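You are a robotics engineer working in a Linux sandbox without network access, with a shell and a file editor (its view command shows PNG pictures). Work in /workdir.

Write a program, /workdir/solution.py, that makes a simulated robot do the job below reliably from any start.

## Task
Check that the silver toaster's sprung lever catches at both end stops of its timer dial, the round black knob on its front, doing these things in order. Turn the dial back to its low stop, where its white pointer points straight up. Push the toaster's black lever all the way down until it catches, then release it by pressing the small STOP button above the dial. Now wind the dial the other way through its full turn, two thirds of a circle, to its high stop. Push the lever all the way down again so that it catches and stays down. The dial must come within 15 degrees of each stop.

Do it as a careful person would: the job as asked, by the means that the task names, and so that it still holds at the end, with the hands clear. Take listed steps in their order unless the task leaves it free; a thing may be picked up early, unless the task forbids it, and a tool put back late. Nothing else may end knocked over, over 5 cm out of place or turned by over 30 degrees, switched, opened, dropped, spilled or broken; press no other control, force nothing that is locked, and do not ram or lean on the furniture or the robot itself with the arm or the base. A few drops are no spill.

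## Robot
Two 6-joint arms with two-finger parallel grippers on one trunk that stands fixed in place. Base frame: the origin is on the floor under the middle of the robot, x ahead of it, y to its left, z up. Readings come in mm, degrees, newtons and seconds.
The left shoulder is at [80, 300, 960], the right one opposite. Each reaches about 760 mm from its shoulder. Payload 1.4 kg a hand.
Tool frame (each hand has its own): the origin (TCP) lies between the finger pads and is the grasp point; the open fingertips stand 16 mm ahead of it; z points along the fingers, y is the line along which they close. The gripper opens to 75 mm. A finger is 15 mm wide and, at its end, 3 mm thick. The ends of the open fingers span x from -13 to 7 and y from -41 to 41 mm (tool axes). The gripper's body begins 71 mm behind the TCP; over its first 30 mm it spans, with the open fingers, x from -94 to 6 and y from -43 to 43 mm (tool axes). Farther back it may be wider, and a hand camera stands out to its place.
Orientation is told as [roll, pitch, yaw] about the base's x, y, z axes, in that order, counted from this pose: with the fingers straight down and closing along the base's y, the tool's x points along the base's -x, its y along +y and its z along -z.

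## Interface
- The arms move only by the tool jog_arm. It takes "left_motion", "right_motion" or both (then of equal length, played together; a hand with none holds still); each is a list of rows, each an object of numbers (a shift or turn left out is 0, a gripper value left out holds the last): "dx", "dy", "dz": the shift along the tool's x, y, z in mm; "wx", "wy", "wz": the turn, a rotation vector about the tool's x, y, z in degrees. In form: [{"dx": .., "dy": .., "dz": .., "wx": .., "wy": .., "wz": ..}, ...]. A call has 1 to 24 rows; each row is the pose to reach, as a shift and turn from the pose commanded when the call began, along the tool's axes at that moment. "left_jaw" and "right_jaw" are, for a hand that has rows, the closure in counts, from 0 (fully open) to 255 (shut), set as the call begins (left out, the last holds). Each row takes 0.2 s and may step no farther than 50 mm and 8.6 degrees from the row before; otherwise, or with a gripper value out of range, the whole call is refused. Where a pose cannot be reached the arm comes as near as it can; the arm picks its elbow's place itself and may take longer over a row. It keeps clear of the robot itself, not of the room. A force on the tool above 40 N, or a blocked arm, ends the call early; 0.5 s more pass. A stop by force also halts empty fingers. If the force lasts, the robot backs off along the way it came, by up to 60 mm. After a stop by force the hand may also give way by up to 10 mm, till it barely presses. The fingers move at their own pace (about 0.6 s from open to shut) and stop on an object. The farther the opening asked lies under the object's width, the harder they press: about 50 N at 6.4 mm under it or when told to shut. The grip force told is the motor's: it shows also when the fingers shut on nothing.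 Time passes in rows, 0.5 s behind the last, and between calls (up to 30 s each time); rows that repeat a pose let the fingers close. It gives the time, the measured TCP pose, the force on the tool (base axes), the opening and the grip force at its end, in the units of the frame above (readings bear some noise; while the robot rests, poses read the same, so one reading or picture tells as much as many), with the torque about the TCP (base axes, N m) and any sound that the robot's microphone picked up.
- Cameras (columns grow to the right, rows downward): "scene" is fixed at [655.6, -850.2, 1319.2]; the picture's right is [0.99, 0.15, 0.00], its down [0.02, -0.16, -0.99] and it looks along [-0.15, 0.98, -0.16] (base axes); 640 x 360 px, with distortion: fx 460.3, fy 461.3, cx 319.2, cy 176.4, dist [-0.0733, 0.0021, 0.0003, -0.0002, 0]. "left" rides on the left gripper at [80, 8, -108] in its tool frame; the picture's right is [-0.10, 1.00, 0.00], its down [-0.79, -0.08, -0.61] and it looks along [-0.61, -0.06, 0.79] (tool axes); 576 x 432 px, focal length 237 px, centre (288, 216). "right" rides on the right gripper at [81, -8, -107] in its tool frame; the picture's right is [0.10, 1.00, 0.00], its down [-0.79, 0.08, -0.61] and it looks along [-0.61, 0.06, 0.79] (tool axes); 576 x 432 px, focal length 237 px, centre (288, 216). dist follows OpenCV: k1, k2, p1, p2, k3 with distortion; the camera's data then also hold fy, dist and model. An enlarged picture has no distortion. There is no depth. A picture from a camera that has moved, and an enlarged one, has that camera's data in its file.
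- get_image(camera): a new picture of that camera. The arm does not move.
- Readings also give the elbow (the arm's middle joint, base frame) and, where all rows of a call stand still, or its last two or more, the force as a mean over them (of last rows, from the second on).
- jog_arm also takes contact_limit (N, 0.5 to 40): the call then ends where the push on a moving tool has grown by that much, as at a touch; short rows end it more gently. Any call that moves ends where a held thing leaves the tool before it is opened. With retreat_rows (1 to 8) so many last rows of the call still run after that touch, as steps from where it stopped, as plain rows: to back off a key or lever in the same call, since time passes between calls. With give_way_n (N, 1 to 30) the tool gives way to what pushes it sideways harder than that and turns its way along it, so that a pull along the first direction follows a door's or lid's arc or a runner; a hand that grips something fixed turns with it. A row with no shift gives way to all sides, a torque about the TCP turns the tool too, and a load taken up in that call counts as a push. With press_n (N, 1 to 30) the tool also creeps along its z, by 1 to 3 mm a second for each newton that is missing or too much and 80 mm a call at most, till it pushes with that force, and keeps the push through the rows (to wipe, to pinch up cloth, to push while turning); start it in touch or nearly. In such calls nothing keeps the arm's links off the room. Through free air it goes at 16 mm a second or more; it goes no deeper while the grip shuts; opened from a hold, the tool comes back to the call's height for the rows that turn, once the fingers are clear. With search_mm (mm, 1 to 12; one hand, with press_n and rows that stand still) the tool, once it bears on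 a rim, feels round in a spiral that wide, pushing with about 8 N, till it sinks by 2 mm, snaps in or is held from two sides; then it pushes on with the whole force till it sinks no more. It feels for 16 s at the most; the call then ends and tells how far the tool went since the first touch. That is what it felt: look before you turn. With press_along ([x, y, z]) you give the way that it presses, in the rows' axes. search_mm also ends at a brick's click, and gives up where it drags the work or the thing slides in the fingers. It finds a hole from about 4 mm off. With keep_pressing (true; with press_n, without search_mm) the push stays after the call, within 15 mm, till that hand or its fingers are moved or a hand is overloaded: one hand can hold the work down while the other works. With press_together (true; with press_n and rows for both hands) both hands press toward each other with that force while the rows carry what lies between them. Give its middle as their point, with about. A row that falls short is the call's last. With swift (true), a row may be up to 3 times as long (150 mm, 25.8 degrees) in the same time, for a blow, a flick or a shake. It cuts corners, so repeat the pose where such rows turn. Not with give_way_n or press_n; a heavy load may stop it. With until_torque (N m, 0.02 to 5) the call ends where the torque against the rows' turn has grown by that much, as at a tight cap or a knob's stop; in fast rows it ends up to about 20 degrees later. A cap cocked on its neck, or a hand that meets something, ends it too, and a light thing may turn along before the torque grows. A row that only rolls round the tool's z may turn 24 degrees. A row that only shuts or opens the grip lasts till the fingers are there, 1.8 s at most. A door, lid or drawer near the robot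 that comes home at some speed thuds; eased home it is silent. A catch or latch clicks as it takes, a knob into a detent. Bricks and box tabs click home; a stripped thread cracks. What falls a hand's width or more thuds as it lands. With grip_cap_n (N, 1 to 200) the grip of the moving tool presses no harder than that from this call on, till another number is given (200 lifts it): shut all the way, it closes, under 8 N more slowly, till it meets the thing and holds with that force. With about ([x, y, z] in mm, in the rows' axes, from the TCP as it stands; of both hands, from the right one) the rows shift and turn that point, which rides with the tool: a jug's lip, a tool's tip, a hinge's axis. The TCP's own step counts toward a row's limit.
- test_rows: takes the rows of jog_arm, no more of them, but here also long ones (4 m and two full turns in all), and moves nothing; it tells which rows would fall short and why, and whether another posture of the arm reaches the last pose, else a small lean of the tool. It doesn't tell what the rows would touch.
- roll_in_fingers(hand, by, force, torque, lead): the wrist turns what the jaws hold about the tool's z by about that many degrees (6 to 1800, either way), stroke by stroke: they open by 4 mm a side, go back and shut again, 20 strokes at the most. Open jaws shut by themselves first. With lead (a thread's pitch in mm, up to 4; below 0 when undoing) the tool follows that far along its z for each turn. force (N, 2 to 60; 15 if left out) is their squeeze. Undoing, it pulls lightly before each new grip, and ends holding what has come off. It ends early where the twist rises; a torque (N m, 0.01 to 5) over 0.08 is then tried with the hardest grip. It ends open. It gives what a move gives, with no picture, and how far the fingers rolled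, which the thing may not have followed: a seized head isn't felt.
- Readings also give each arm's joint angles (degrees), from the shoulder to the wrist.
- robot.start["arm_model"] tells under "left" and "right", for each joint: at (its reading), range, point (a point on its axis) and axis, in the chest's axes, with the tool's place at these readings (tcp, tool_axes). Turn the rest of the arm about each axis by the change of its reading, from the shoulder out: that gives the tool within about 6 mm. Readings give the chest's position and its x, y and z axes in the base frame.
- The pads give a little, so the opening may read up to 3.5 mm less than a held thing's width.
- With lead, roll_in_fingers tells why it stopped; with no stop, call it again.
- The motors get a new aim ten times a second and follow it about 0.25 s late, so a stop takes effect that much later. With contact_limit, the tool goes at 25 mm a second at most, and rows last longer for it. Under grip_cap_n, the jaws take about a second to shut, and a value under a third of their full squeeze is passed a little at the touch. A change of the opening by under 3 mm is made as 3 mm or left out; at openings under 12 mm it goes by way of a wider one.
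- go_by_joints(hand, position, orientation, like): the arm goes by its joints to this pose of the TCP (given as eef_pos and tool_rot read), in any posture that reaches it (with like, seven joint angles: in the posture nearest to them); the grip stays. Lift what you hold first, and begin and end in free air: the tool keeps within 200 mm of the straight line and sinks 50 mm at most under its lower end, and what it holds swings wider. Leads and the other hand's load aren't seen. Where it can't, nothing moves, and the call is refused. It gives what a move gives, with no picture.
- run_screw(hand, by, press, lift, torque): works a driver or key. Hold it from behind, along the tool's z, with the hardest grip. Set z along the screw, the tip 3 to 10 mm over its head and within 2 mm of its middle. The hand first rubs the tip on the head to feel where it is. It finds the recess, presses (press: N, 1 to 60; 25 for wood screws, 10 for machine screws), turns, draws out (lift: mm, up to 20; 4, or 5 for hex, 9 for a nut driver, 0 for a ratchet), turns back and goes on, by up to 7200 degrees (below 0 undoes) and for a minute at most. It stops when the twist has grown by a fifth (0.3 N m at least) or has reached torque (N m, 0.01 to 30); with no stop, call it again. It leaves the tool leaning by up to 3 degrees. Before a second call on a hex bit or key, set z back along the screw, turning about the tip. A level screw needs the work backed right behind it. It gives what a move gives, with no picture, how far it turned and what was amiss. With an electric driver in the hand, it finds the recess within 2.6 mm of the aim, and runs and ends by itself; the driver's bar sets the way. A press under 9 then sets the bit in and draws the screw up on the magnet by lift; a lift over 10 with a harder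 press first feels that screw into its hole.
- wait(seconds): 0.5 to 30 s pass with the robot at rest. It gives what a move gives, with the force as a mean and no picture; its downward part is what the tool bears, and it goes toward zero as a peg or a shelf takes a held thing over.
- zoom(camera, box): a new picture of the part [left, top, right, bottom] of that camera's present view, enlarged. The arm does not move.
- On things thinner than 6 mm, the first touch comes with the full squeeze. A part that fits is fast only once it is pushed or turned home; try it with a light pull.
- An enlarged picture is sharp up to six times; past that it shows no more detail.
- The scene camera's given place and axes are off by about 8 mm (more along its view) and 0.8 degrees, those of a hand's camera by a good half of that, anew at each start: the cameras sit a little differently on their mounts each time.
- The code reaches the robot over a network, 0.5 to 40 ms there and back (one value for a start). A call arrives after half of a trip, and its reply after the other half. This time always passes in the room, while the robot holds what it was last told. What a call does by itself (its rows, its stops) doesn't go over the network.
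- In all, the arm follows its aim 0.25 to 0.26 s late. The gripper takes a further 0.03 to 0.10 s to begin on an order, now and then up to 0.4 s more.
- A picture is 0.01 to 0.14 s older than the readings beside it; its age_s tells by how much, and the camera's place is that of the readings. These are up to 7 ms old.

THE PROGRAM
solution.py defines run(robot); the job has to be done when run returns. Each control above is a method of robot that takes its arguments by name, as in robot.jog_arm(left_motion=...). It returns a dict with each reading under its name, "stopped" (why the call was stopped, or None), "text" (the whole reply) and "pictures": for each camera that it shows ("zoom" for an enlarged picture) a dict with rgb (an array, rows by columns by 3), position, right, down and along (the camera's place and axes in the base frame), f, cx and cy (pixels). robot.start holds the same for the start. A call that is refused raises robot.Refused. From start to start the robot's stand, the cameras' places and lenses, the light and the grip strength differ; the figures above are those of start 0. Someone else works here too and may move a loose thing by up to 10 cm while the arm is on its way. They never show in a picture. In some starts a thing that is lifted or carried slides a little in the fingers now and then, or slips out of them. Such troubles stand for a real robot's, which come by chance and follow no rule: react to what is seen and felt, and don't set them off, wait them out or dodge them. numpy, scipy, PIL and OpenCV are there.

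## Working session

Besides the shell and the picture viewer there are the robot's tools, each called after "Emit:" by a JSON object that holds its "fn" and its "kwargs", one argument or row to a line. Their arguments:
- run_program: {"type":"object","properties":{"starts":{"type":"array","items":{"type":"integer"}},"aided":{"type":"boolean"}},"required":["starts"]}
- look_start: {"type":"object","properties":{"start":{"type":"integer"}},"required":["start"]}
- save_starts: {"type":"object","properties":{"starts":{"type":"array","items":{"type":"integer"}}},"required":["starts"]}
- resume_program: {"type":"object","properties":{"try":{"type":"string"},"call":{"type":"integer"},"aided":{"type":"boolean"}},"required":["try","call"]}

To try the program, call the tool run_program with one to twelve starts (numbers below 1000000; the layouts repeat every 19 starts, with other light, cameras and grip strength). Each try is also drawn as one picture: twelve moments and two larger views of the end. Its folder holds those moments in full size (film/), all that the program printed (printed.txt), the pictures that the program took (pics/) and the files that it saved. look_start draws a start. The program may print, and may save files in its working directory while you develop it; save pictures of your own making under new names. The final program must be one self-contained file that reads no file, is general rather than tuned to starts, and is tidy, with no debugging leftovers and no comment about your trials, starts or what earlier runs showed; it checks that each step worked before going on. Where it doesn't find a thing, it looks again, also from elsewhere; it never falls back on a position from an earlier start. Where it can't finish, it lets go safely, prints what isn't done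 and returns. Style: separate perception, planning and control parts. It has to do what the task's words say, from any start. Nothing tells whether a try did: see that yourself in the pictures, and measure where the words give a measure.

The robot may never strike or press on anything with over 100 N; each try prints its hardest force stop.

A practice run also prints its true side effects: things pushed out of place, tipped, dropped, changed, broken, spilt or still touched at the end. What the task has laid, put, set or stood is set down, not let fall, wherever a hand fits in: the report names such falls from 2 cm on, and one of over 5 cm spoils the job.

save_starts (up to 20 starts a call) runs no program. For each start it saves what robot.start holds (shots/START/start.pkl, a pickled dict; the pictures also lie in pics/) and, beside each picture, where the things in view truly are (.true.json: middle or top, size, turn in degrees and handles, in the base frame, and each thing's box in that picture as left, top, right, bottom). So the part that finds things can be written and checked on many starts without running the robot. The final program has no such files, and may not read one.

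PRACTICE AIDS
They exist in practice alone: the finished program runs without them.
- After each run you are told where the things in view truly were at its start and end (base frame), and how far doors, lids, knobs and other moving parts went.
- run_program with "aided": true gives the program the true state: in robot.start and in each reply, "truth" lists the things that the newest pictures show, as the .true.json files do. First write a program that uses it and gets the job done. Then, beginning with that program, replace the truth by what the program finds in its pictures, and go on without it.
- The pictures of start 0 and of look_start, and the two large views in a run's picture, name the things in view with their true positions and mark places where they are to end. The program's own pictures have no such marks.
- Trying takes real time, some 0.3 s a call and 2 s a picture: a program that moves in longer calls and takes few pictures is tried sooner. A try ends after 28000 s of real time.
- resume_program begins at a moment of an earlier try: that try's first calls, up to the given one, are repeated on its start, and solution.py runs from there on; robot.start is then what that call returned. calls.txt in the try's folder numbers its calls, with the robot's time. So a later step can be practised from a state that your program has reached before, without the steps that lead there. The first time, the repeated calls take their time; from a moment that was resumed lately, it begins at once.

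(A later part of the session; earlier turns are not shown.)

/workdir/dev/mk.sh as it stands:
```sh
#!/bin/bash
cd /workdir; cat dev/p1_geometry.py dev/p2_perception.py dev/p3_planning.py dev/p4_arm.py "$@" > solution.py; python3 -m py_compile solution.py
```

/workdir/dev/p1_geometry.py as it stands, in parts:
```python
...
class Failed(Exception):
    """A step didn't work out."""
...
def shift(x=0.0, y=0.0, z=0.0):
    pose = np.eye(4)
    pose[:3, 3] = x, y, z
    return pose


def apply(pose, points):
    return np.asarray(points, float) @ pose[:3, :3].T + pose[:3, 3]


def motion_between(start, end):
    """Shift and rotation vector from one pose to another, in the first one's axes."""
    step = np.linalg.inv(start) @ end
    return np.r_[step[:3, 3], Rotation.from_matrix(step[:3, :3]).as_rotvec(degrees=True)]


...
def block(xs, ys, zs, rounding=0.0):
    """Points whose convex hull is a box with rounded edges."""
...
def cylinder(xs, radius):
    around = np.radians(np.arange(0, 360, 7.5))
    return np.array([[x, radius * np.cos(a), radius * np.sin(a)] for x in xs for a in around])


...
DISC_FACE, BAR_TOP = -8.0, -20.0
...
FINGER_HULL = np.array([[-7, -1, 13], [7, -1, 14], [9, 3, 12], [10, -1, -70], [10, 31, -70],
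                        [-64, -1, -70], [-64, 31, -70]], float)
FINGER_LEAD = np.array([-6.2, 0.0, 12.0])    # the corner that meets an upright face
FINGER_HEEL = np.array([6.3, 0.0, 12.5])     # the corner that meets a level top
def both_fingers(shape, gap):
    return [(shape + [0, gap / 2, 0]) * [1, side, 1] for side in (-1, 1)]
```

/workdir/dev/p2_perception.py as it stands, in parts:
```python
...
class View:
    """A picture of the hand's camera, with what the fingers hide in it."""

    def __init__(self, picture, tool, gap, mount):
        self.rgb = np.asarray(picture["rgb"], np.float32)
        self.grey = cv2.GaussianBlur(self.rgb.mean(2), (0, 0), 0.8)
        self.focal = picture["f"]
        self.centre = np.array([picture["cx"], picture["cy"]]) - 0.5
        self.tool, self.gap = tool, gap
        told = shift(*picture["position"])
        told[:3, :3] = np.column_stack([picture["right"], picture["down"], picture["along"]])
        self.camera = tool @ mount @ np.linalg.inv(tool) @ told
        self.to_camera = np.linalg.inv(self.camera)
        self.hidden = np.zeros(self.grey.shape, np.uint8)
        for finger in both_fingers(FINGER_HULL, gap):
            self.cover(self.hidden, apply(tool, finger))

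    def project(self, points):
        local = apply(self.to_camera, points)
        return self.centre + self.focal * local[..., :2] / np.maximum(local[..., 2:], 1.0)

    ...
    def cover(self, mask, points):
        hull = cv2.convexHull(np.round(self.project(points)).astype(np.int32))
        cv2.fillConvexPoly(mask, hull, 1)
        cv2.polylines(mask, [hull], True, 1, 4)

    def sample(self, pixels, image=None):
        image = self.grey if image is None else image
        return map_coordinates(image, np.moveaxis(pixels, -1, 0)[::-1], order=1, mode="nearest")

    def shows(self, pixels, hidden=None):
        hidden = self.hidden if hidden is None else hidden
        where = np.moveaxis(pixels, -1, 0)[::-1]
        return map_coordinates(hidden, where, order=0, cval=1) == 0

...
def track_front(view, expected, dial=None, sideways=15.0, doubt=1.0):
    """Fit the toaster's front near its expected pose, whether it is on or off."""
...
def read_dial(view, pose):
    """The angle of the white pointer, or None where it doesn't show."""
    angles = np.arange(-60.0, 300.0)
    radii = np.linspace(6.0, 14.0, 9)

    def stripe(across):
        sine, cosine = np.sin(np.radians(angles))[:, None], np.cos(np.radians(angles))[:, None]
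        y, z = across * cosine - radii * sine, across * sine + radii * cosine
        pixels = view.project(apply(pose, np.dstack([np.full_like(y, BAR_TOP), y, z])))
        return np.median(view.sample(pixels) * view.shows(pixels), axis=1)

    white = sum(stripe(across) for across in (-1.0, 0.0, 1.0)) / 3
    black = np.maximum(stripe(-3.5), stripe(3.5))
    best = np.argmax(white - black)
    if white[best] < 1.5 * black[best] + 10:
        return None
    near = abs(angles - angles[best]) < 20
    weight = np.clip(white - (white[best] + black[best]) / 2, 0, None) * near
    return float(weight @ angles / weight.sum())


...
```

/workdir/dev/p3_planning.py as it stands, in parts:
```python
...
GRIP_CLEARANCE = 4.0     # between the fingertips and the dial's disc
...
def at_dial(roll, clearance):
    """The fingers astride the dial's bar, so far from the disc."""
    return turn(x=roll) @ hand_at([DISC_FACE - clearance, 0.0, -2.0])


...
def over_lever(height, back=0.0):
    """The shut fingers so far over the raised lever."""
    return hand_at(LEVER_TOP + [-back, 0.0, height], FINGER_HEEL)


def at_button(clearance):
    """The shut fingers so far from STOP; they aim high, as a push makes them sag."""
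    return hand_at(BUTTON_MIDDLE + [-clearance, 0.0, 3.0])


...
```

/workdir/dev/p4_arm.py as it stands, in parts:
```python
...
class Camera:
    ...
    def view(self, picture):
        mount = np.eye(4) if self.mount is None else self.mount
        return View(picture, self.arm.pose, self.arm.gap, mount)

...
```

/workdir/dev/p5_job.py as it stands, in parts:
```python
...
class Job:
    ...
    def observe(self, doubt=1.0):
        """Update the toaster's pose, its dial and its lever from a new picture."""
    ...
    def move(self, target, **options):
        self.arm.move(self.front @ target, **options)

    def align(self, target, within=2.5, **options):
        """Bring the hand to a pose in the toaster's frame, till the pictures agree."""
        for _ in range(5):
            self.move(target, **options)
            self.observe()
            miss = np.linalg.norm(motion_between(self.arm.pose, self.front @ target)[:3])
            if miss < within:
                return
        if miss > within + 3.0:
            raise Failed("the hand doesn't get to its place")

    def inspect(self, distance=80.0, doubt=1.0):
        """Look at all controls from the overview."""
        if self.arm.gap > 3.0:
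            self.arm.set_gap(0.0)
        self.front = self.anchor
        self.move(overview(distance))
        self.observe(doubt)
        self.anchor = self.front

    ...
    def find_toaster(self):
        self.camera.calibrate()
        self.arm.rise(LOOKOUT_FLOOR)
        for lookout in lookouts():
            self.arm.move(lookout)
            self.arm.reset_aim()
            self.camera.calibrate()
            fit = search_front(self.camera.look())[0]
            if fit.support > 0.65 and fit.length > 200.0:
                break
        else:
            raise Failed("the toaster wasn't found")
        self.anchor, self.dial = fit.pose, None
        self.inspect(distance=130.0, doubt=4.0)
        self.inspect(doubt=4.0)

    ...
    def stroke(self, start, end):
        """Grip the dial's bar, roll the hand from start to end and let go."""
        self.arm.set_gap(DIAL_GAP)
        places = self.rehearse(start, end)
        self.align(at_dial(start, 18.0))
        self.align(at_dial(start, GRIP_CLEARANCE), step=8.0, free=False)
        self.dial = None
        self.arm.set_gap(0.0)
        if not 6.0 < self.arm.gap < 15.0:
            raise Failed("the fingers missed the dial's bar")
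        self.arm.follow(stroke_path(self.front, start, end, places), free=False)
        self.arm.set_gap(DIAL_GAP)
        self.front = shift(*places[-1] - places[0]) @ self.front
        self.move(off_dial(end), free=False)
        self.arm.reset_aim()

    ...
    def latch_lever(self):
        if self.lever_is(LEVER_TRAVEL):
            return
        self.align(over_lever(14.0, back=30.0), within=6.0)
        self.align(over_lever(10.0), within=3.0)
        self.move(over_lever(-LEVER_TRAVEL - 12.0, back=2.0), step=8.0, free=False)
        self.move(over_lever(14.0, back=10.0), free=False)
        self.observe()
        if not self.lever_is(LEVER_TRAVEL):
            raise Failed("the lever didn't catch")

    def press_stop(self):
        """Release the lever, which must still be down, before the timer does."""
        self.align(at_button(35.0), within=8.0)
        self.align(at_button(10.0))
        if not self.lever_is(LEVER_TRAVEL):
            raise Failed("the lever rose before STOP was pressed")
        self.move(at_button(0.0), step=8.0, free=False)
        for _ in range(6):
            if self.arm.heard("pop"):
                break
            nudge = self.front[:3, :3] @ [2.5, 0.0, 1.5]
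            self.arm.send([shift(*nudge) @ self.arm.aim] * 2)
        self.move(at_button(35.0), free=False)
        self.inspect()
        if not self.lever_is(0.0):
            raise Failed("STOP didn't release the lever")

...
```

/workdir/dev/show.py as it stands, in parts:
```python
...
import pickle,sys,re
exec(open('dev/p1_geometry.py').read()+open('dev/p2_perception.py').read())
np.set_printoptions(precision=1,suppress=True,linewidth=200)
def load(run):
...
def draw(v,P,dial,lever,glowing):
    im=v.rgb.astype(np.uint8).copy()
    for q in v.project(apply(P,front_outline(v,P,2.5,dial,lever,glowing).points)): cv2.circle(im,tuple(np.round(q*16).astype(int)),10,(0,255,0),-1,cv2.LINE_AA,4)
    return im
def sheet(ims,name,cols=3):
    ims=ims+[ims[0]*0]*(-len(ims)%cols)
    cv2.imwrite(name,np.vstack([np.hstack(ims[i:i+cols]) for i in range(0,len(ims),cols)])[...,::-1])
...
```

View /workdir/pics/s.png

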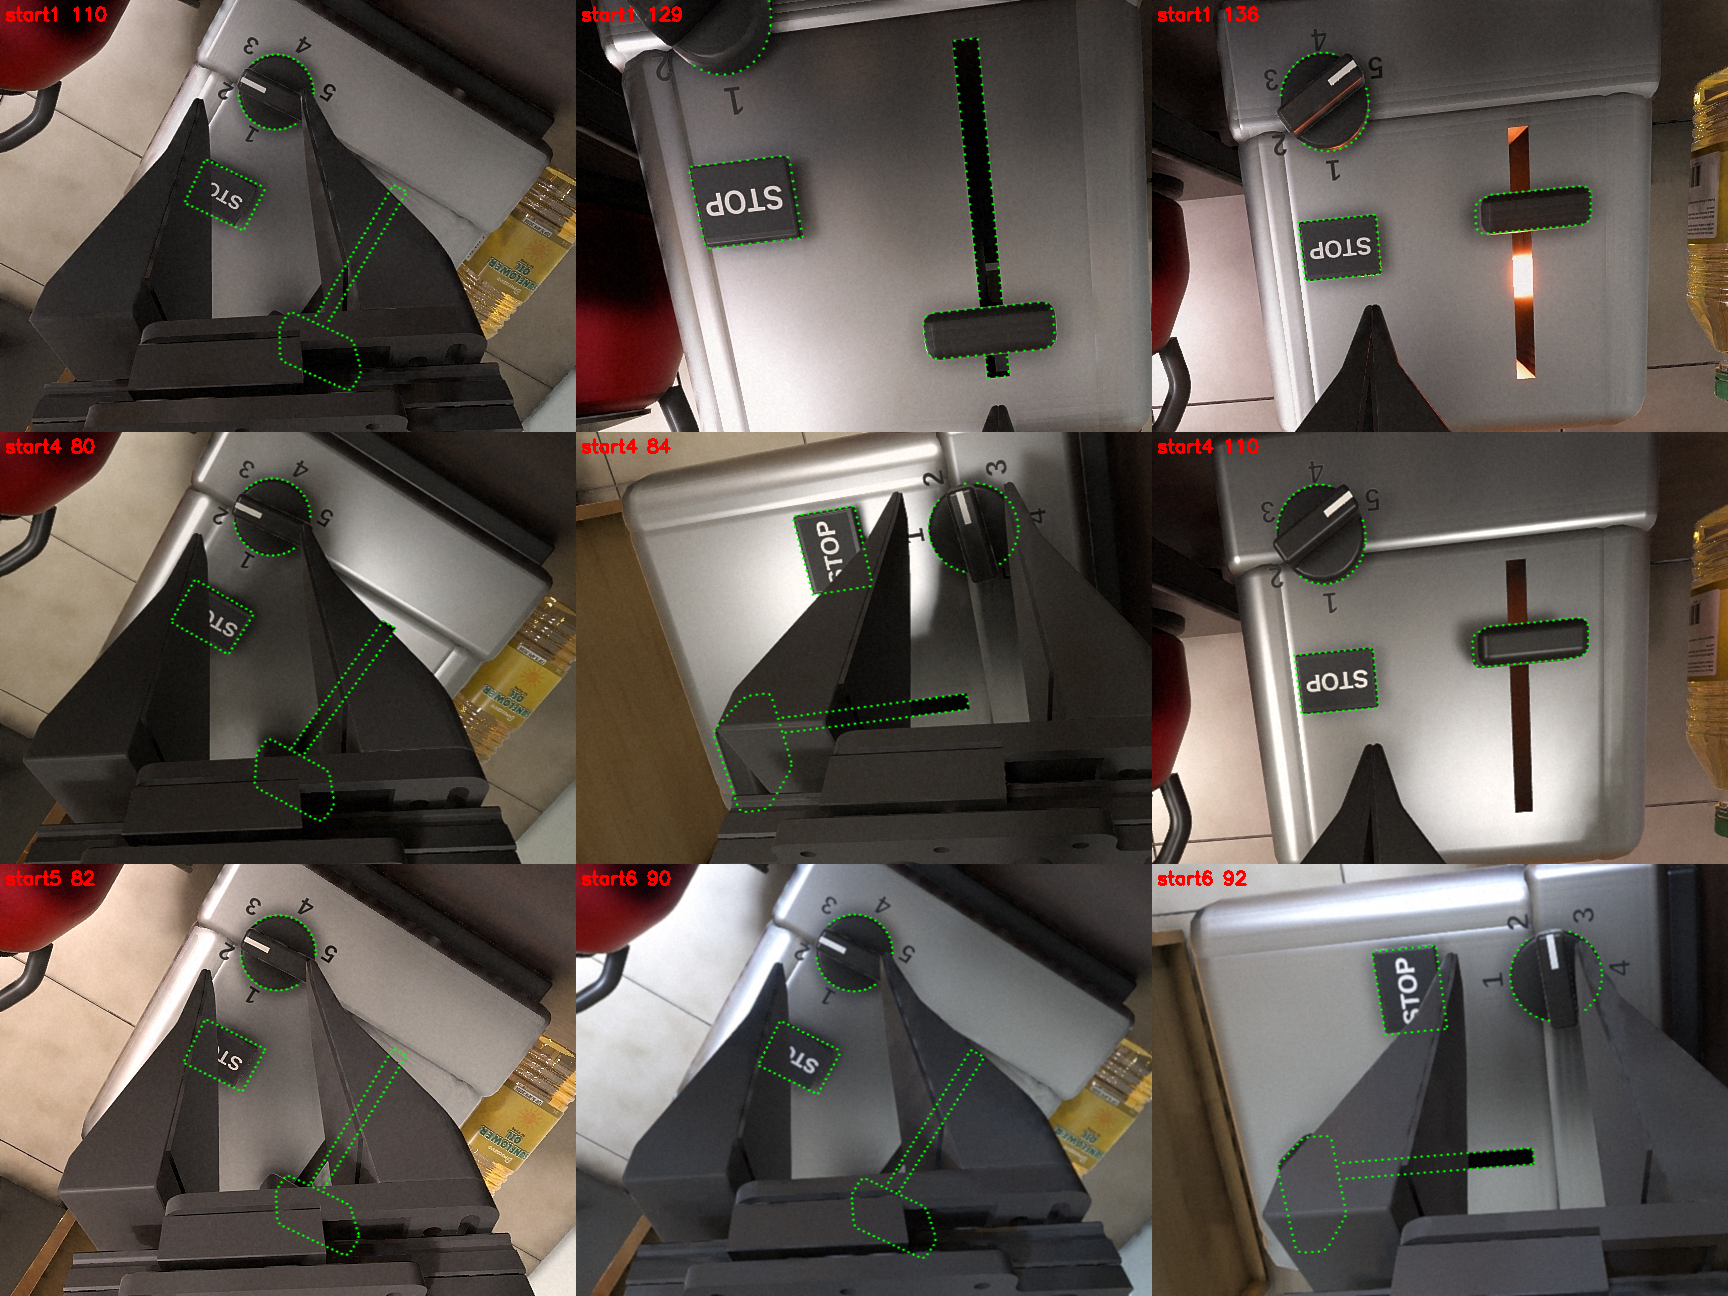

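```bash
cd /workdir && python3 - <<'E'
s=open('dev/p1_geometry.py').read()
s=s.replace("FINGER_LEAD =","GRIPPER_BODY = block((-94.0, 8.0), (-60.0, 60.0), (-101.0, -69.0))\nFINGER_LEAD =")
open('dev/p1_geometry.py','w').write(s)
s=open('dev/p2_perception.py').read()
s=s.replace('''        for finger in both_fingers(FINGER_HULL, gap):
            self.cover(self.hidden, apply(tool, finger))''','''        for part in [GRIPPER_BODY, *both_fingers(FINGER_HULL, gap)]:
            self.cover(self.hidden, apply(tool, part))''')
s=s.replace('with what the fingers hide in it','with what the hand hides in it')
s=s.replace('''    """The angle of the white pointer, or None where it doesn't show."""
''','''    """The angle of the white pointer, or None unless it and all of its round show."""
    if not view.shows(view.project(apply(pose, cylinder([BAR_TOP], 15.0)))).all():
        return None
''')
s=s.replace("np.median(view.sample(pixels) * view.shows(pixels), axis=1)","np.median(view.sample(pixels), axis=1)")
open('dev/p2_perception.py','w').write(s)
s=open('dev/p5_job.py').read()
a=s.index("    def align("); b=s.index("    def inspect(")
s=s[:a]+'''    def align(self, target, within, **options):
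        """Bring the hand to a pose in the toaster's frame, within so much along its x, y and z."""
        for _ in range(5):
            self.move(target, **options)
            self.observe()
            place = apply(np.linalg.inv(self.front), self.arm.pose[:3, 3])
            miss = np.max(abs(place - target[:3, 3]) / within)
            if miss < 1.0:
                return
        if miss > 2.0:
            raise Failed("the hand doesn't get to its place")

'''+s[b:]
s=s.replace("self.align(at_dial(start, 18.0))","self.align(at_dial(start, 18.0), within=(5.0, 4.5, 4.5))")
s=s.replace("self.align(at_dial(start, GRIP_CLEARANCE), step=8.0","self.align(at_dial(start, GRIP_CLEARANCE), within=(2.5, 3.5, 3.5), step=8.0")
s=s.replace("self.align(over_lever(14.0, back=30.0), within=6.0)","self.align(over_lever(14.0, back=30.0), within=(12.0, 12.0, 10.0))")
s=s.replace("self.align(over_lever(10.0), within=3.0)","self.align(over_lever(10.0), within=(3.0, 6.0, 4.5))")
s=s.replace("self.align(at_button(35.0), within=8.0)","self.align(at_button(35.0), within=(15.0, 12.0, 12.0))")
s=s.replace("self.align(at_button(10.0))","self.align(at_button(10.0), within=(3.5, 5.0, 3.5))")
s=s.replace("fit.support > 0.65 and fit.length > 200.0","fit.support > 0.75 and fit.length > 200.0")
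open('dev/p5_job.py','w').write(s)
E
dev/mk.sh dev/p5_job.py dev/rec.py; cat > dev/maskview.py <<'E'
exec(open('dev/show.py').read().split("if __name__")[0])
ims=[]
for run,idx in (('007_start1',(110,112)),('007_start6',(90,92)),('007_start5',(82,63))):
    V,P,L=load('runs/'+run)
    for i in idx:
        v=V[i](); f=track_front(v,shift(*P[i][0][:3,3]-P[8][0][:3,3])@P[8][0],85 if i>70 else 0); print(run,i,motion_between(np.eye(4),f.pose),f.support,f.length)
        im=draw(v,f.pose,None,0,False); im[v.hidden>0,2]=130; ims.append(im)
sheet(ims,'pics/s.png',3)
E
python3 dev/maskview.py
```

```text
007_start1 110 [590.5  -5.1 995.2  -3.4  -2.9   1.5] 0.7699115044247787 130.5
007_start1 112 [585.2  -1.1 995.4  -3.5  -2.9   1.6] 0.98989898989899 147.0
007_start6 90 [645.3  48.5 981.9  -3.7  -1.3   0.3] 0.780952380952381 123.0
007_start6 92 [642.3  52.1 982.2  -3.   -1.6  -0.4] 0.9591836734693877 141.0
007_start5 82 [594.6  43.8 984.9   1.   -1.9  -0.2] 0.8661417322834646 165.0
007_start5 63 [595.2  43.9 982.4   0.7  -1.7  -0.2] 0.9074074074074074 220.5
```

View /workdir/pics/s.png

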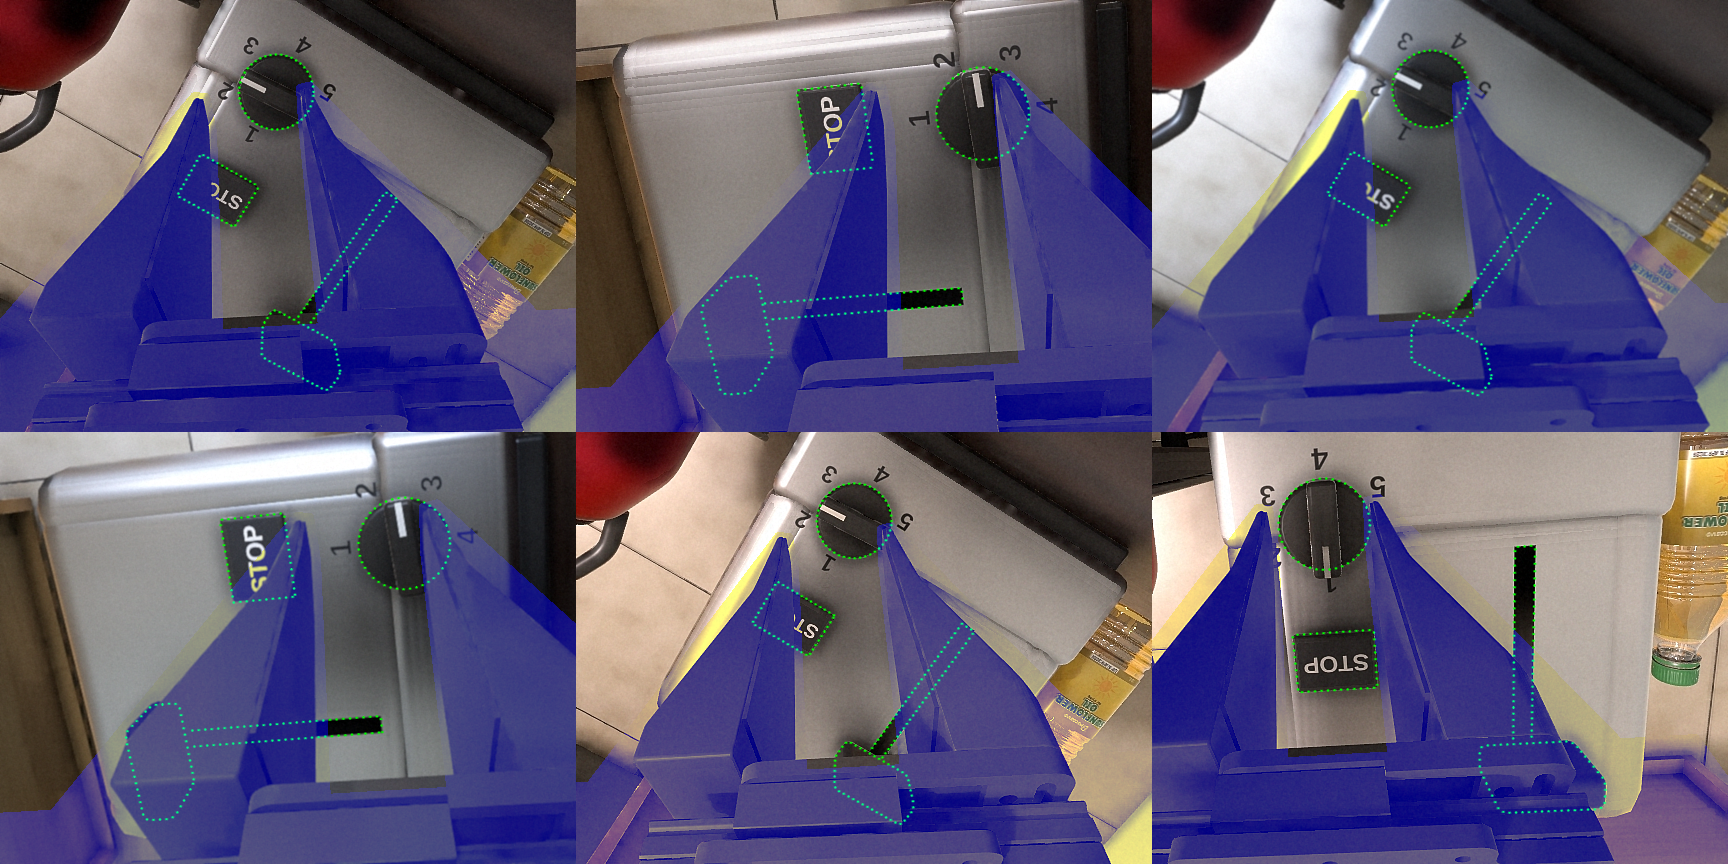

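```bash
cd /workdir && ls dev runs && cat dev/mk.sh && cat dev/p1_geometry.py dev/p2_perception.py
```

```text
dev:
an43.py
common.py
dims.pkl
exp1.py
fitdims.py
fitfinger.py
jerr.py
kin.py
maskview.py
mk.sh
p1_geometry.py
p2_perception.py
p3_planning.py
p4_arm.py
p5_job.py
reach.py
rec.py
refit.py
replay.py
sheet.py
show.py
t2.py
tips.py
tperc.py
vis.py

runs:
002_start1
003_start0
004_start0
005_start0
006_start0
006_start1
006_start2
007_start1
007_start3
007_start4
007_start5
007_start6
007_start7
#!/bin/bash
cd /workdir; cat dev/p1_geometry.py dev/p2_perception.py dev/p3_planning.py dev/p4_arm.py "$@" > solution.py; python3 -m py_compile solution.py
"""Check that the toaster's lever catches at both end stops of its timer dial.

The left hand does the whole job. Its camera is first calibrated on the fingers;
every step is then aimed by fitting an outline of the toaster's controls to a
fresh picture, and checked in another one. Lengths are in mm, angles in degrees,
poses are 4 x 4 matrices.
"""
from collections import namedtuple
from contextlib import suppress
from functools import partial

import cv2
import numpy as np
from scipy.ndimage import map_coordinates
from scipy.spatial.transform import Rotation


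class Failed(Exception):
    """A step didn't work out."""


# ------------------------------------------------------------------ geometry

FINGERS_DOWN = np.diag([-1.0, 1.0, -1.0])


def turn(x=0.0, y=0.0, z=0.0):
    """The pose that turns by this rotation vector."""
    pose = np.eye(4)
    pose[:3, :3] = Rotation.from_rotvec([x, y, z], degrees=True).as_matrix()
    return pose


def shift(x=0.0, y=0.0, z=0.0):
    pose = np.eye(4)
    pose[:3, 3] = x, y, z
    return pose


def apply(pose, points):
    return np.asarray(points, float) @ pose[:3, :3].T + pose[:3, 3]


def motion_between(start, end):
    """Shift and rotation vector from one pose to another, in the first one's axes."""
    step = np.linalg.inv(start) @ end
    return np.r_[step[:3, 3], Rotation.from_matrix(step[:3, :3]).as_rotvec(degrees=True)]


def moved(pose, motion):
    return pose @ shift(*motion[:3]) @ turn(*motion[3:])


def tool_pose(position, angles):
    pose = shift(*position)
    pose[:3, :3] = Rotation.from_euler("xyz", angles, degrees=True).as_matrix() @ FINGERS_DOWN
    return pose


def tool_angles(pose):
    return Rotation.from_matrix(pose[:3, :3] @ FINGERS_DOWN).as_euler("xyz", degrees=True)


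def grid(*axes):
    return np.stack(np.meshgrid(*axes, indexing="ij"), -1).reshape(-1, len(axes))


def span(reach, step):
    count = int(round(reach / step))
    return step * np.arange(-count, count + 1)


def block(xs, ys, zs, rounding=0.0):
    """Points whose convex hull is a box with rounded edges."""
    low, high = np.array([xs, ys, zs], float).T
    cores = grid(*zip(low + rounding, high - rounding))
    if not rounding:
        return cores
    ways = grid(*[[-1.0, 0.0, 1.0]] * 3)
    ways = ways[ways.any(1)]
    ways /= np.linalg.norm(ways, axis=1, keepdims=True)
    return (cores[:, None] + rounding * ways).reshape(-1, 3)


def cylinder(xs, radius):
    around = np.radians(np.arange(0, 360, 7.5))
    return np.array([[x, radius * np.cos(a), radius * np.sin(a)] for x in xs for a in around])


# -------------------------------------------------------------------- shapes
# The toaster's frame lies where the dial's axis meets the front: x into the
# toaster, y to the left, z up. The dial's angle is a turn about x from straight up.

DIAL_LOW, DIAL_HIGH = 0.0, 240.0
DISC_FACE, BAR_TOP = -8.0, -20.0
BUTTON_MIDDLE = np.array([-6.5, 0.0, 55.0])
LEVER_TOP = np.array([-16.0, 75.0, 109.5])
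LEVER_TRAVEL = 55.0

DISC = cylinder((-1.0, -6.7), 16.8)
BAR = block((BAR_TOP, DISC_FACE), (-5.0, 5.0), (-16.5, 16.5))
BUTTON = block((-6.2, -3.8), (-15.8, 15.8), (43.2, 66.8))
SLOT = block((0.0, 0.0), (71.25, 78.75), (15.2, 117.5))
LEVER = block((-27.9, -3.0), (55.6, 94.2), (96.2, 109.5), rounding=3.0)

# A finger in the tool's frame, with y counted outward from its pad: the edge that
# the hand's camera sees, from the back over the tip, and a hull round all of it.
FINGER_EDGE = np.array([[-27.9, 0.0, -18.6], [-6.2, 0.0, 12.0], [6.3, 0.0, 12.5],
                        [8.4, 1.8, 10.3], [9.0, 6.0, -15.8]])
FINGER_HULL = np.array([[-7, -1, 13], [7, -1, 14], [9, 3, 12], [10, -1, -70], [10, 31, -70],
                        [-64, -1, -70], [-64, 31, -70]], float)
GRIPPER_BODY = block((-94.0, 8.0), (-60.0, 60.0), (-101.0, -69.0))
FINGER_LEAD = np.array([-6.2, 0.0, 12.0])    # the corner that meets an upright face
FINGER_HEEL = np.array([6.3, 0.0, 12.5])     # the corner that meets a level top


def both_fingers(shape, gap):
    return [(shape + [0, gap / 2, 0]) * [1, side, 1] for side in (-1, 1)]


# ---------------------------------------------------------------- perception

Outline = namedtuple("Outline", "points normals")
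Fit = namedtuple("Fit", "pose support length")


class View:
    """A picture of the hand's camera, with what the hand hides in it."""

    def __init__(self, picture, tool, gap, mount):
        self.rgb = np.asarray(picture["rgb"], np.float32)
        self.grey = cv2.GaussianBlur(self.rgb.mean(2), (0, 0), 0.8)
        self.focal = picture["f"]
        self.centre = np.array([picture["cx"], picture["cy"]]) - 0.5
        self.tool, self.gap = tool, gap
        told = shift(*picture["position"])
        told[:3, :3] = np.column_stack([picture["right"], picture["down"], picture["along"]])
        self.camera = tool @ mount @ np.linalg.inv(tool) @ told
        self.to_camera = np.linalg.inv(self.camera)
        self.hidden = np.zeros(self.grey.shape, np.uint8)
        for part in [GRIPPER_BODY, *both_fingers(FINGER_HULL, gap)]:
            self.cover(self.hidden, apply(tool, part))

    def project(self, points):
        local = apply(self.to_camera, points)
        return self.centre + self.focal * local[..., :2] / np.maximum(local[..., 2:], 1.0)

    def scale(self, pose):
        """Pixels per mm at this place."""
        return self.focal / max(apply(self.to_camera, pose[:3, 3])[2], 50.0)

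    def cover(self, mask, points):
        hull = cv2.convexHull(np.round(self.project(points)).astype(np.int32))
        cv2.fillConvexPoly(mask, hull, 1)
        cv2.polylines(mask, [hull], True, 1, 4)

    def sample(self, pixels, image=None):
        image = self.grey if image is None else image
        return map_coordinates(image, np.moveaxis(pixels, -1, 0)[::-1], order=1, mode="nearest")

    def shows(self, pixels, hidden=None):
        hidden = self.hidden if hidden is None else hidden
        where = np.moveaxis(pixels, -1, 0)[::-1]
        return map_coordinates(hidden, where, order=0, cval=1) == 0

    def slopes(self, blur):
        """Which way the picture gets brighter, as vectors of length 0 to 1."""
        level = np.log(cv2.GaussianBlur(self.grey, (0, 0), blur) + 10.0)
        slope = np.dstack(np.gradient(level)[::-1]) * blur
        slope /= np.linalg.norm(slope, axis=2, keepdims=True) + 0.06
        slope[self.hidden > 0] = 0
        slope[[0, -1]] = slope[:, [0, -1]] = 0
        return slope


def trace(view, pose, corners, spacing):
    """Evenly spaced points on a line, with the normals to its right in the picture."""
    steps = np.diff(view.project(apply(pose, corners)), axis=0)
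    lengths = np.linalg.norm(steps, axis=1) + 1e-9
    ends = np.r_[0, np.cumsum(lengths)]
    stride = spacing * view.scale(pose)
    marks = np.arange(stride / 2, ends[-1], stride)
    side = np.searchsorted(ends, marks) - 1
    points = np.column_stack([np.interp(marks, ends, corners[:, k]) for k in range(3)])
    return Outline(points, steps[side, ::-1] * [1, -1] / lengths[side, None])


def silhouette(view, pose, solid, spacing, behind=None):
    """The outline of a convex solid, without what lies behind another one."""
    pixels = view.project(apply(pose, solid)).astype(np.float32)
    ring = cv2.convexHull(pixels, returnPoints=False)[:, 0]
    outline = trace(view, pose, solid[np.r_[ring, ring[0]]], spacing)
    if behind is None:
        return outline
    covered = np.zeros_like(view.hidden)
    view.cover(covered, apply(pose, behind))
    free = view.shows(view.project(apply(pose, outline.points)), covered)
    return Outline(outline.points[free], outline.normals[free])


def joined(outlines):
    return Outline(*(np.concatenate(part) for part in zip(*outlines)))


def front_outline(view, pose, spacing, dial, travel, glowing):
    """The dark parts of the toaster's front; the lever's slot isn't one while it glows."""
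    bar = None if dial is None else apply(turn(x=dial), BAR)
    lever = LEVER - [0, 0, travel]
    parts = [silhouette(view, pose, DISC, spacing, behind=bar),
             silhouette(view, pose, BUTTON, spacing),
             silhouette(view, pose, lever, spacing)]
    if not glowing:
        parts.append(silhouette(view, pose, SLOT, spacing, behind=lever))
    return joined(parts)


def finger_outline(view, pose, spacing):
    one, other = both_fingers(FINGER_EDGE, view.gap)
    return joined([trace(view, pose, one[::-1], spacing), trace(view, pose, other, spacing)])


def edge_scores(view, slopes, pose, outline, shifts):
    """How well the outline lies on dark-to-bright edges, for each shift of it."""
    if not len(outline.points):
        return np.zeros(len(shifts))
    points = apply(view.to_camera @ pose, outline.points).astype(np.float32)
    x, y, z = (shifts @ view.to_camera[:3, :3].T).T.astype(np.float32)
    height, width = view.grey.shape
    total = np.zeros(len(shifts), np.float32)
    for point, normal in zip(points, outline.normals):
        zoom = view.focal / np.maximum(z + point[2], 1.0)
        columns = np.clip((x + point[0]) * zoom + view.centre[0] + 0.5, 0, width - 1).astype(int)
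        rows = np.clip((y + point[1]) * zoom + view.centre[1] + 0.5, 0, height - 1).astype(int)
        total += slopes[rows, columns] @ normal
    return total / len(points)


def best_place(view, poses, outline_at, sideways, depth):
    """The best of these poses, each tried with shifts across and along the view."""
    slopes = view.slopes(max(1.0, view.scale(poses[0])))
    sight = poses[0][:3, 3] - view.camera[:3, 3]
    ways = np.vstack([view.camera[:3, :2].T, sight / np.linalg.norm(sight)])
    shifts = grid(span(sideways, 1.5), span(sideways, 1.5), span(depth, 5.0)) @ ways
    scores = np.array([edge_scores(view, slopes, pose, outline_at(pose, 4.0), shifts)
                       for pose in poses])
    which, where = np.unravel_index(scores.argmax(), scores.shape)
    return shift(*shifts[where]) @ poses[which]


def edge_offsets(view, pixels, normals, reach):
    """Distance along each normal to the nearby dark-to-bright edge, NaN where there is none."""
    steps = span(reach + 2.0, 0.5)
    line = pixels[:, None] + steps[:, None] * normals[:, None]
    along = normals[:, None, ::-1] * [1, -1]
    level = sum(view.sample(line + k * along) for k in (-1, 0, 1)) / 3
    rise = np.gradient(level, axis=1)
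    peak = (rise >= np.roll(rise, 1, 1)) & (rise >= np.roll(rise, -1, 1)) & (abs(steps) <= reach)
    strength = peak * rise / (level + 10.0) * np.exp(-0.5 * (steps / reach) ** 2)
    best = strength.argmax(1)[:, None]
    top = np.take_along_axis(rise, best, 1)
    weight = np.clip(rise - 0.5 * top, 0, None) * (abs(steps - steps[best]) <= 2.0)
    offsets = weight @ steps / (weight.sum(1) + 1e-9)
    return np.where((strength.max(1) > 0.008) & (top[:, 0] > 0.8), offsets, np.nan)


def fit_outline(view, pose, outline_at, doubt):
    """Draw the outline onto the picture's edges; doubt is how far it may turn."""
    first, scale = pose, view.scale(pose)
    prior = np.diag(1.0 / np.array([20.0] * 3 + [doubt] * 3) ** 2)
    for reach in np.maximum(scale * np.array([4.0, 3.0, 2.0, 1.5, 1.0, 1.0]), 2.0):
        outline = outline_at(pose, 1.5)
        pixels = view.project(apply(pose, outline.points))
        shown = view.shows(pixels)
        offsets = edge_offsets(view, pixels, outline.normals, reach)
        used = shown & np.isfinite(offsets)
        if used.sum() < 20:
            return Fit(pose, 0.0, 0.0)
        points, normals = outline.points[used], outline.normals[used]
        edges = pixels[used] + offsets[used, None] * normals

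        def misses(trial):
            return np.sum((edges - view.project(apply(trial, points))) * normals, axis=1)

        for _ in range(3):
            miss = misses(pose)
            effect = np.column_stack([miss - misses(moved(pose, d)) for d in 0.1 * np.eye(6)]) / 0.1
            weighted = effect.T / (1 + (4 * miss / reach) ** 2)
            pull = weighted @ miss - prior @ motion_between(first, pose)
            pose = moved(pose, np.linalg.solve(weighted @ effect + prior, pull))
    close = np.sum(abs(misses(pose)) < max(0.8, 0.45 * scale))
    return Fit(pose, close / shown.sum(), 1.5 * close)


def find_mount(view):
    """The correction of the camera's place that puts the fingers where they show, or None."""
    vivid = 2 * view.rgb.max(2) - view.rgb.min(2)
    view.grey = cv2.GaussianBlur(vivid, (0, 0), 1.0)
    view.hidden[:] = 0

    def outline_at(pose, spacing):
        return finger_outline(view, pose, spacing / 2)

    guess = best_place(view, [view.tool], outline_at, sideways=10.0, depth=20.0)
    fit = fit_outline(view, guess, outline_at, doubt=0.2)
    return np.linalg.inv(fit.pose) @ view.tool if fit.support > 0.75 else None


def merit(fit):
    return fit.support ** 2 * fit.length


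def track_front(view, expected, dial=None, sideways=15.0, doubt=1.0):
    """Fit the toaster's front near its expected pose, whether it is on or off."""
    poses = [expected @ turn(x=roll) for roll in span(max(doubt, 4.0), 2.0)]
    fits = []
    for travel, glowing in ((0.0, False), (0.0, True), (LEVER_TRAVEL, True)):
        outline_at = partial(front_outline, view, dial=dial, travel=travel, glowing=glowing)
        guess = best_place(view, poses, outline_at, sideways, depth=15.0)
        fits.append(fit_outline(view, guess, outline_at, doubt))
    return max(fits, key=merit)


def search_front(view):
    """Fit the toaster's front anywhere ahead of the camera; the best fits come first."""
    ahead = shift(*view.camera[:3, 3] + [330.0, 0.0, 0.0])
    shifts = grid(np.geomspace(170, 620, 19) - 330.0, span(260, 4.0), np.arange(-170, 90, 4.0))
    slopes = view.slopes(1.5)
    scores = np.zeros(len(shifts))
    for roll in (-4.0, 4.0):
        pose = ahead @ turn(x=roll)
        outline = joined([silhouette(view, pose, part, 6.0) for part in (DISC, BUTTON)])
        scores = np.maximum(scores, edge_scores(view, slopes, pose, outline, shifts))
    pixels = view.project(ahead[:3, 3] + shifts)
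    fits = []
    for _ in range(5):
        best = scores.argmax()
        scores[np.linalg.norm(pixels - pixels[best], axis=1) < 10] = -1
        for yaw in (-20.0, 0.0, 20.0):
            guess = shift(*shifts[best]) @ ahead @ turn(z=yaw)
            fits.append(track_front(view, guess, sideways=4.5, doubt=8.0))
    return sorted(fits, key=merit, reverse=True)


def read_dial(view, pose):
    """The angle of the white pointer, or None unless it and all of its round show."""
    if not view.shows(view.project(apply(pose, cylinder([BAR_TOP], 15.0)))).all():
        return None
    angles = np.arange(-60.0, 300.0)
    radii = np.linspace(6.0, 14.0, 9)

    def stripe(across):
        sine, cosine = np.sin(np.radians(angles))[:, None], np.cos(np.radians(angles))[:, None]
        y, z = across * cosine - radii * sine, across * sine + radii * cosine
        pixels = view.project(apply(pose, np.dstack([np.full_like(y, BAR_TOP), y, z])))
        return np.median(view.sample(pixels), axis=1)

    white = sum(stripe(across) for across in (-1.0, 0.0, 1.0)) / 3
    black = np.maximum(stripe(-3.5), stripe(3.5))
    best = np.argmax(white - black)
    if white[best] < 1.5 * black[best] + 10:
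        return None
    near = abs(angles - angles[best]) < 20
    weight = np.clip(white - (white[best] + black[best]) / 2, 0, None) * near
    return float(weight @ angles / weight.sum())


def read_lever(view, pose):
    """How far the lever is down, or None where it doesn't show."""
    slopes = view.slopes(max(1.0, 0.5 * view.scale(pose)))
    travels = np.arange(-3.0, LEVER_TRAVEL + 4.0, 0.5)
    scores = []
    for travel in travels:
        lowered = pose @ shift(z=-travel)
        outline = silhouette(view, lowered, LEVER, 2.0)
        scores.append(edge_scores(view, slopes, lowered, outline, np.zeros((1, 3)))[0])
    return float(travels[np.argmax(scores)]) if max(scores) > 0.3 else None
```

```bash
cd /workdir && cat dev/p3_planning.py dev/p4_arm.py
```

```text
# ------------------------------------------------------------------ planning
# Poses of the tool in the toaster's frame. The hand leans down by TILT: then its
# camera, which hangs below it, clears the counter and its body clears the toaster.

TILT = 25.0
MAX_ROLL = 85.0          # of the hand about the dial's axis, for room over the counter
MAX_SKEW = 20.0          # between bar and fingers; closing turns the dial by as much
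OVERTURN = 3.0           # to come home to an end stop
GRIP_CLEARANCE = 4.0     # between the fingertips and the dial's disc
LOOKOUT_FLOOR = 1015.0   # from this height on, the hand passes well over the counter


def hand_at(point, corner=FINGER_LEAD, tilt=TILT):
    """The tool's pose with a corner of the fingertips at this point."""
    return shift(*point) @ tool_pose([0, 0, 0], [0, tilt - 90.0, 0]) @ shift(*-corner)


def at_dial(roll, clearance):
    """The fingers astride the dial's bar, so far from the disc."""
    return turn(x=roll) @ hand_at([DISC_FACE - clearance, 0.0, -2.0])


def off_dial(roll):
    """Back from the dial and raised, where the hand can roll freely."""
    return shift(z=15.0) @ at_dial(roll, 45.0)


def over_lever(height, back=0.0):
    """The shut fingers so far over the raised lever."""
    return hand_at(LEVER_TOP + [-back, 0.0, height], FINGER_HEEL)


def at_button(clearance):
    """The shut fingers so far from STOP; they aim high, as a push makes them sag."""
    return hand_at(BUTTON_MIDDLE + [-clearance, 0.0, 3.0])


def overview(distance=80.0):
    """All controls show below the shut fingers."""
    return hand_at([-distance, 15.0, 85.0])


def lookouts():
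    """Poses in the base frame from which to look over the counter for the toaster."""
    return [tool_pose(position, [0.0, TILT - 90.0, 0.0])
            for position in ([400, 100, 1050], [400, 0, 1080], [400, 250, 1080], [340, 100, 1120])]


def plan_stroke(angle, goal):
    """The hand's roll before and after the grip that turns the dial farthest toward the goal."""
    way = np.sign(goal - angle)
    strokes = []
    for half_turns in (-180.0, 0.0, 180.0, 360.0):
        start = np.clip(angle - half_turns, -MAX_ROLL, MAX_ROLL)
        end = np.clip(goal + way * OVERTURN - half_turns, -MAX_ROLL, MAX_ROLL)
        if -5.0 <= way * (start + half_turns - angle) <= MAX_SKEW:
            strokes.append((way * (end + half_turns), start, end))
    return max(strokes)[1:]


def eased(count):
    """Shares of a way, in steps that are short at both of its ends."""
    return 0.5 - 0.5 * np.cos(np.pi * np.arange(1, count + 1) / count)


def straight(start, end, step=25.0):
    motion = motion_between(start, end)
    steps = max(np.linalg.norm(motion[:3]) / step, np.linalg.norm(motion[3:]) / 6.0)
    return [moved(start, share * motion) for share in eased(int(np.ceil(1.6 * steps)) + 1)]


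def stroke_path(front, start, end, places):
    """The hand's way round the dial's axis, in the base frame.

    The arm's readings err differently at each roll. The places are where the dial
    seems to be at evenly spaced rolls from start to end; the way drifts as they do.
    """
    drifts = np.array(places) - places[0]
    marks = np.linspace(0.0, 1.0, len(drifts))
    return [shift(*(np.interp(share, marks, drift) for drift in drifts.T))
            @ front @ at_dial(start + share * (end - start), GRIP_CLEARANCE)
            for share in eased(int(np.ceil(abs(end - start) / 4.0)) + 1)]


# ------------------------------------------------------------------- control

SQUEEZE = 15.0           # newtons; so light that the fingers give at the dial's stops


class Kinematics:
    """The arm's chain of joints, from the model that the robot tells."""

    def __init__(self, start):
        model = start["arm_model"]["left"]
        self.used = [k for k, axis in enumerate(model["axis"]) if any(axis)]
        chest = shift(*start["chest position"])
        chest[:3, :3] = np.transpose(start["chest axes"])
        tool = shift(*model["tcp"])
        tool[:3, :3] = Rotation.from_matrix(np.transpose(model["tool_axes"])).as_matrix()
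        self.tool = chest @ tool
        self.rest = np.array(model["at"])[self.used]
        self.points = apply(chest, model["point"])[self.used]
        axes = np.array(model["axis"])[self.used] @ chest[:3, :3].T
        self.axes = axes / np.linalg.norm(axes, axis=1, keepdims=True)

    def forward(self, joints):
        """The tool's pose, and its motion (tool axes) for a degree of each joint."""
        chain, columns = np.eye(4), []
        for point, axis, angle in zip(self.points, self.axes, joints - self.rest):
            columns.append((apply(chain, point), chain[:3, :3] @ axis))
            chain = chain @ shift(*point) @ turn(*axis * angle) @ shift(*-point)
        pose = chain @ self.tool
        back = pose[:3, :3].T
        return pose, np.transpose([
            np.r_[back @ np.cross(np.radians(axis), pose[:3, 3] - point), back @ axis]
            for point, axis in columns])

    def inverse(self, goal, joints):
        for _ in range(40):
            pose, effect = self.forward(joints)
            miss = motion_between(pose, goal)
            if abs(miss).max() < 0.01:
                return joints
            step = np.linalg.solve(effect.T @ effect + 1e-3 * np.eye(6), effect.T @ miss)
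            joints = joints + step / max(1.0, abs(step).max() / 15.0)
        raise Failed("a pose is out of the arm's reach")


class Friction:
    """How far each joint's command has to lead it: a bias, and a band to either side."""

    def __init__(self):
        band = np.array([0.25, 0.7, 0.55, 0.55, 0.4, 0.3])
        self.state = np.column_stack([np.zeros(6), band])
        self.doubt = np.array([np.diag([0.3, 0.5 * width]) ** 2 for width in band])

    def lead(self, sides):
        return self.state[:, 0] + sides * self.state[:, 1]

    def sides(self, leads):
        return np.clip((leads - self.state[:, 0]) / np.maximum(self.state[:, 1], 0.05), -1, 1)

    def learn(self, joint, side, lead):
        """One step of a Kalman filter, on a joint that has just run freely."""
        doubt = self.doubt[joint] + np.diag([0.06, 0.03]) ** 2
        mix = np.array([1.0, side])
        gain = doubt @ mix / (mix @ doubt @ mix + 0.13 ** 2)
        self.state[joint] += gain * (lead - mix @ self.state[joint])
        self.doubt[joint] = doubt - np.outer(gain, mix @ doubt)


class Arm:
    """The left arm. It keeps count of the commanded pose, which the soft joints trail."""

    def __init__(self, robot):
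        self.robot = robot
        self.model = Kinematics(robot.start)
        self.friction = Friction()
        self.note(robot.start)
        self.aim = self.pose

    def note(self, reply):
        self.reply = reply
        self.pose = tool_pose(reply["left_eef_pos"], reply["left_tool_rot"])
        self.gap = reply["left_finger_gap"]
        self.joints = self.model.inverse(self.pose, np.array(reply["left_joint angles"])[self.model.used])

    def send(self, aims, **options):
        """Command these poses as they are."""
        for first in range(0, len(aims), 24):
            part = aims[first:first + 24]
            rows = [dict(zip(("dx", "dy", "dz", "wx", "wy", "wz"),
                             motion_between(self.aim, aim).tolist())) for aim in part]
            self.note(self.robot.jog_arm(left_motion=rows, **options))
            self.aim = part[-1]
            if self.reply["stopped"]:
                self.aim = self.pose
                raise Failed(f"the arm was stopped: {self.reply['stopped']}")

    def reset_aim(self):
        """Command the present pose outright: a stop or a release may have changed the command."""
        self.aim = self.pose
        self.note(self.robot.go_by_joints(hand="left", position=self.aim[:3, 3].tolist(),
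                                          orientation=tool_angles(self.aim).tolist(),
                                          like=self.reply["left_joint angles"]))

    def follow(self, path, free=True, **options):
        """Take the tool itself along a path, each joint's command leading by its friction."""
        joints = self.joints
        sides = self.friction.sides(self.model.inverse(self.aim, joints) - joints)
        run = np.zeros(6)
        aims = []
        for pose in path:
            step = self.model.inverse(pose, joints) - joints
            joints = joints + step
            sides = np.clip(sides + step / 0.08, -1, 1)
            run = np.where(run * step >= 0, run + step, step)
            aims.append(self.model.forward(joints + self.friction.lead(sides))[0])
        before = self.joints
        self.send(aims, **options)
        leads = self.model.inverse(self.aim, self.joints) - self.joints
        ran = (abs(sides) == 1) & ((abs(run) > 1.0) | (sides * (self.joints - before) > 0.1))
        for joint in np.flatnonzero(ran & free):
            self.friction.learn(joint, sides[joint], leads[joint])

    def move(self, goal, step=25.0, **options):
        self.follow(straight(self.pose, goal, step), **options)

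    def rise(self, height):
        """Go up to this height unless higher, a little toward the trunk for room at the counter."""
        climb = height - self.pose[2, 3]
        if climb > 0:
            self.move(shift(-0.15 * climb, 0.0, climb) @ self.pose)

    def heard(self, sound):
        return any(line.startswith("heard") and sound in line for line in self.reply["text"].splitlines())

    def set_gap(self, gap):
        self.send([self.aim], left_jaw=int(round(255 * (1 - gap / 75.0))), grip_cap_n=SQUEEZE)


class Camera:
    """The left hand's camera."""

    def __init__(self, robot, arm):
        self.robot, self.arm = robot, arm
        self.mount = None
        self.whole = self.view(robot.start["pictures"]["left"])

    def view(self, picture):
        mount = np.eye(4) if self.mount is None else self.mount
        return View(picture, self.arm.pose, self.arm.gap, mount)

    def calibrate(self):
        """Find how the camera sits on the hand, unless that is known."""
        if self.mount is None:
            edges = np.vstack(both_fingers(FINGER_EDGE, self.arm.gap))
            self.mount = find_mount(self.look_at(apply(self.arm.pose, edges)))

    def look(self):
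        self.whole = self.view(self.robot.get_image(camera="left")["pictures"]["left"])
        return self.whole

    def look_at(self, points):
        """An enlarged picture that holds these points."""
        then = self.whole.tool @ np.linalg.inv(self.arm.pose)
        pixels = self.whole.project(apply(then, points))
        size = np.array(self.whole.grey.shape[::-1])
        low, high = np.clip(pixels.min(0) - 25, 0, size), np.clip(pixels.max(0) + 25, 0, size)
        half = size * np.clip(((high - low) / size).max(), 1 / 3, 1 / 1.6) / 2
        middle = np.clip((low + high) / 2, half, size - half)
        box = np.round(np.r_[middle - half, middle + half]).astype(int).tolist()
        return self.view(self.robot.zoom(camera="left", box=box)["pictures"]["zoom"])
```

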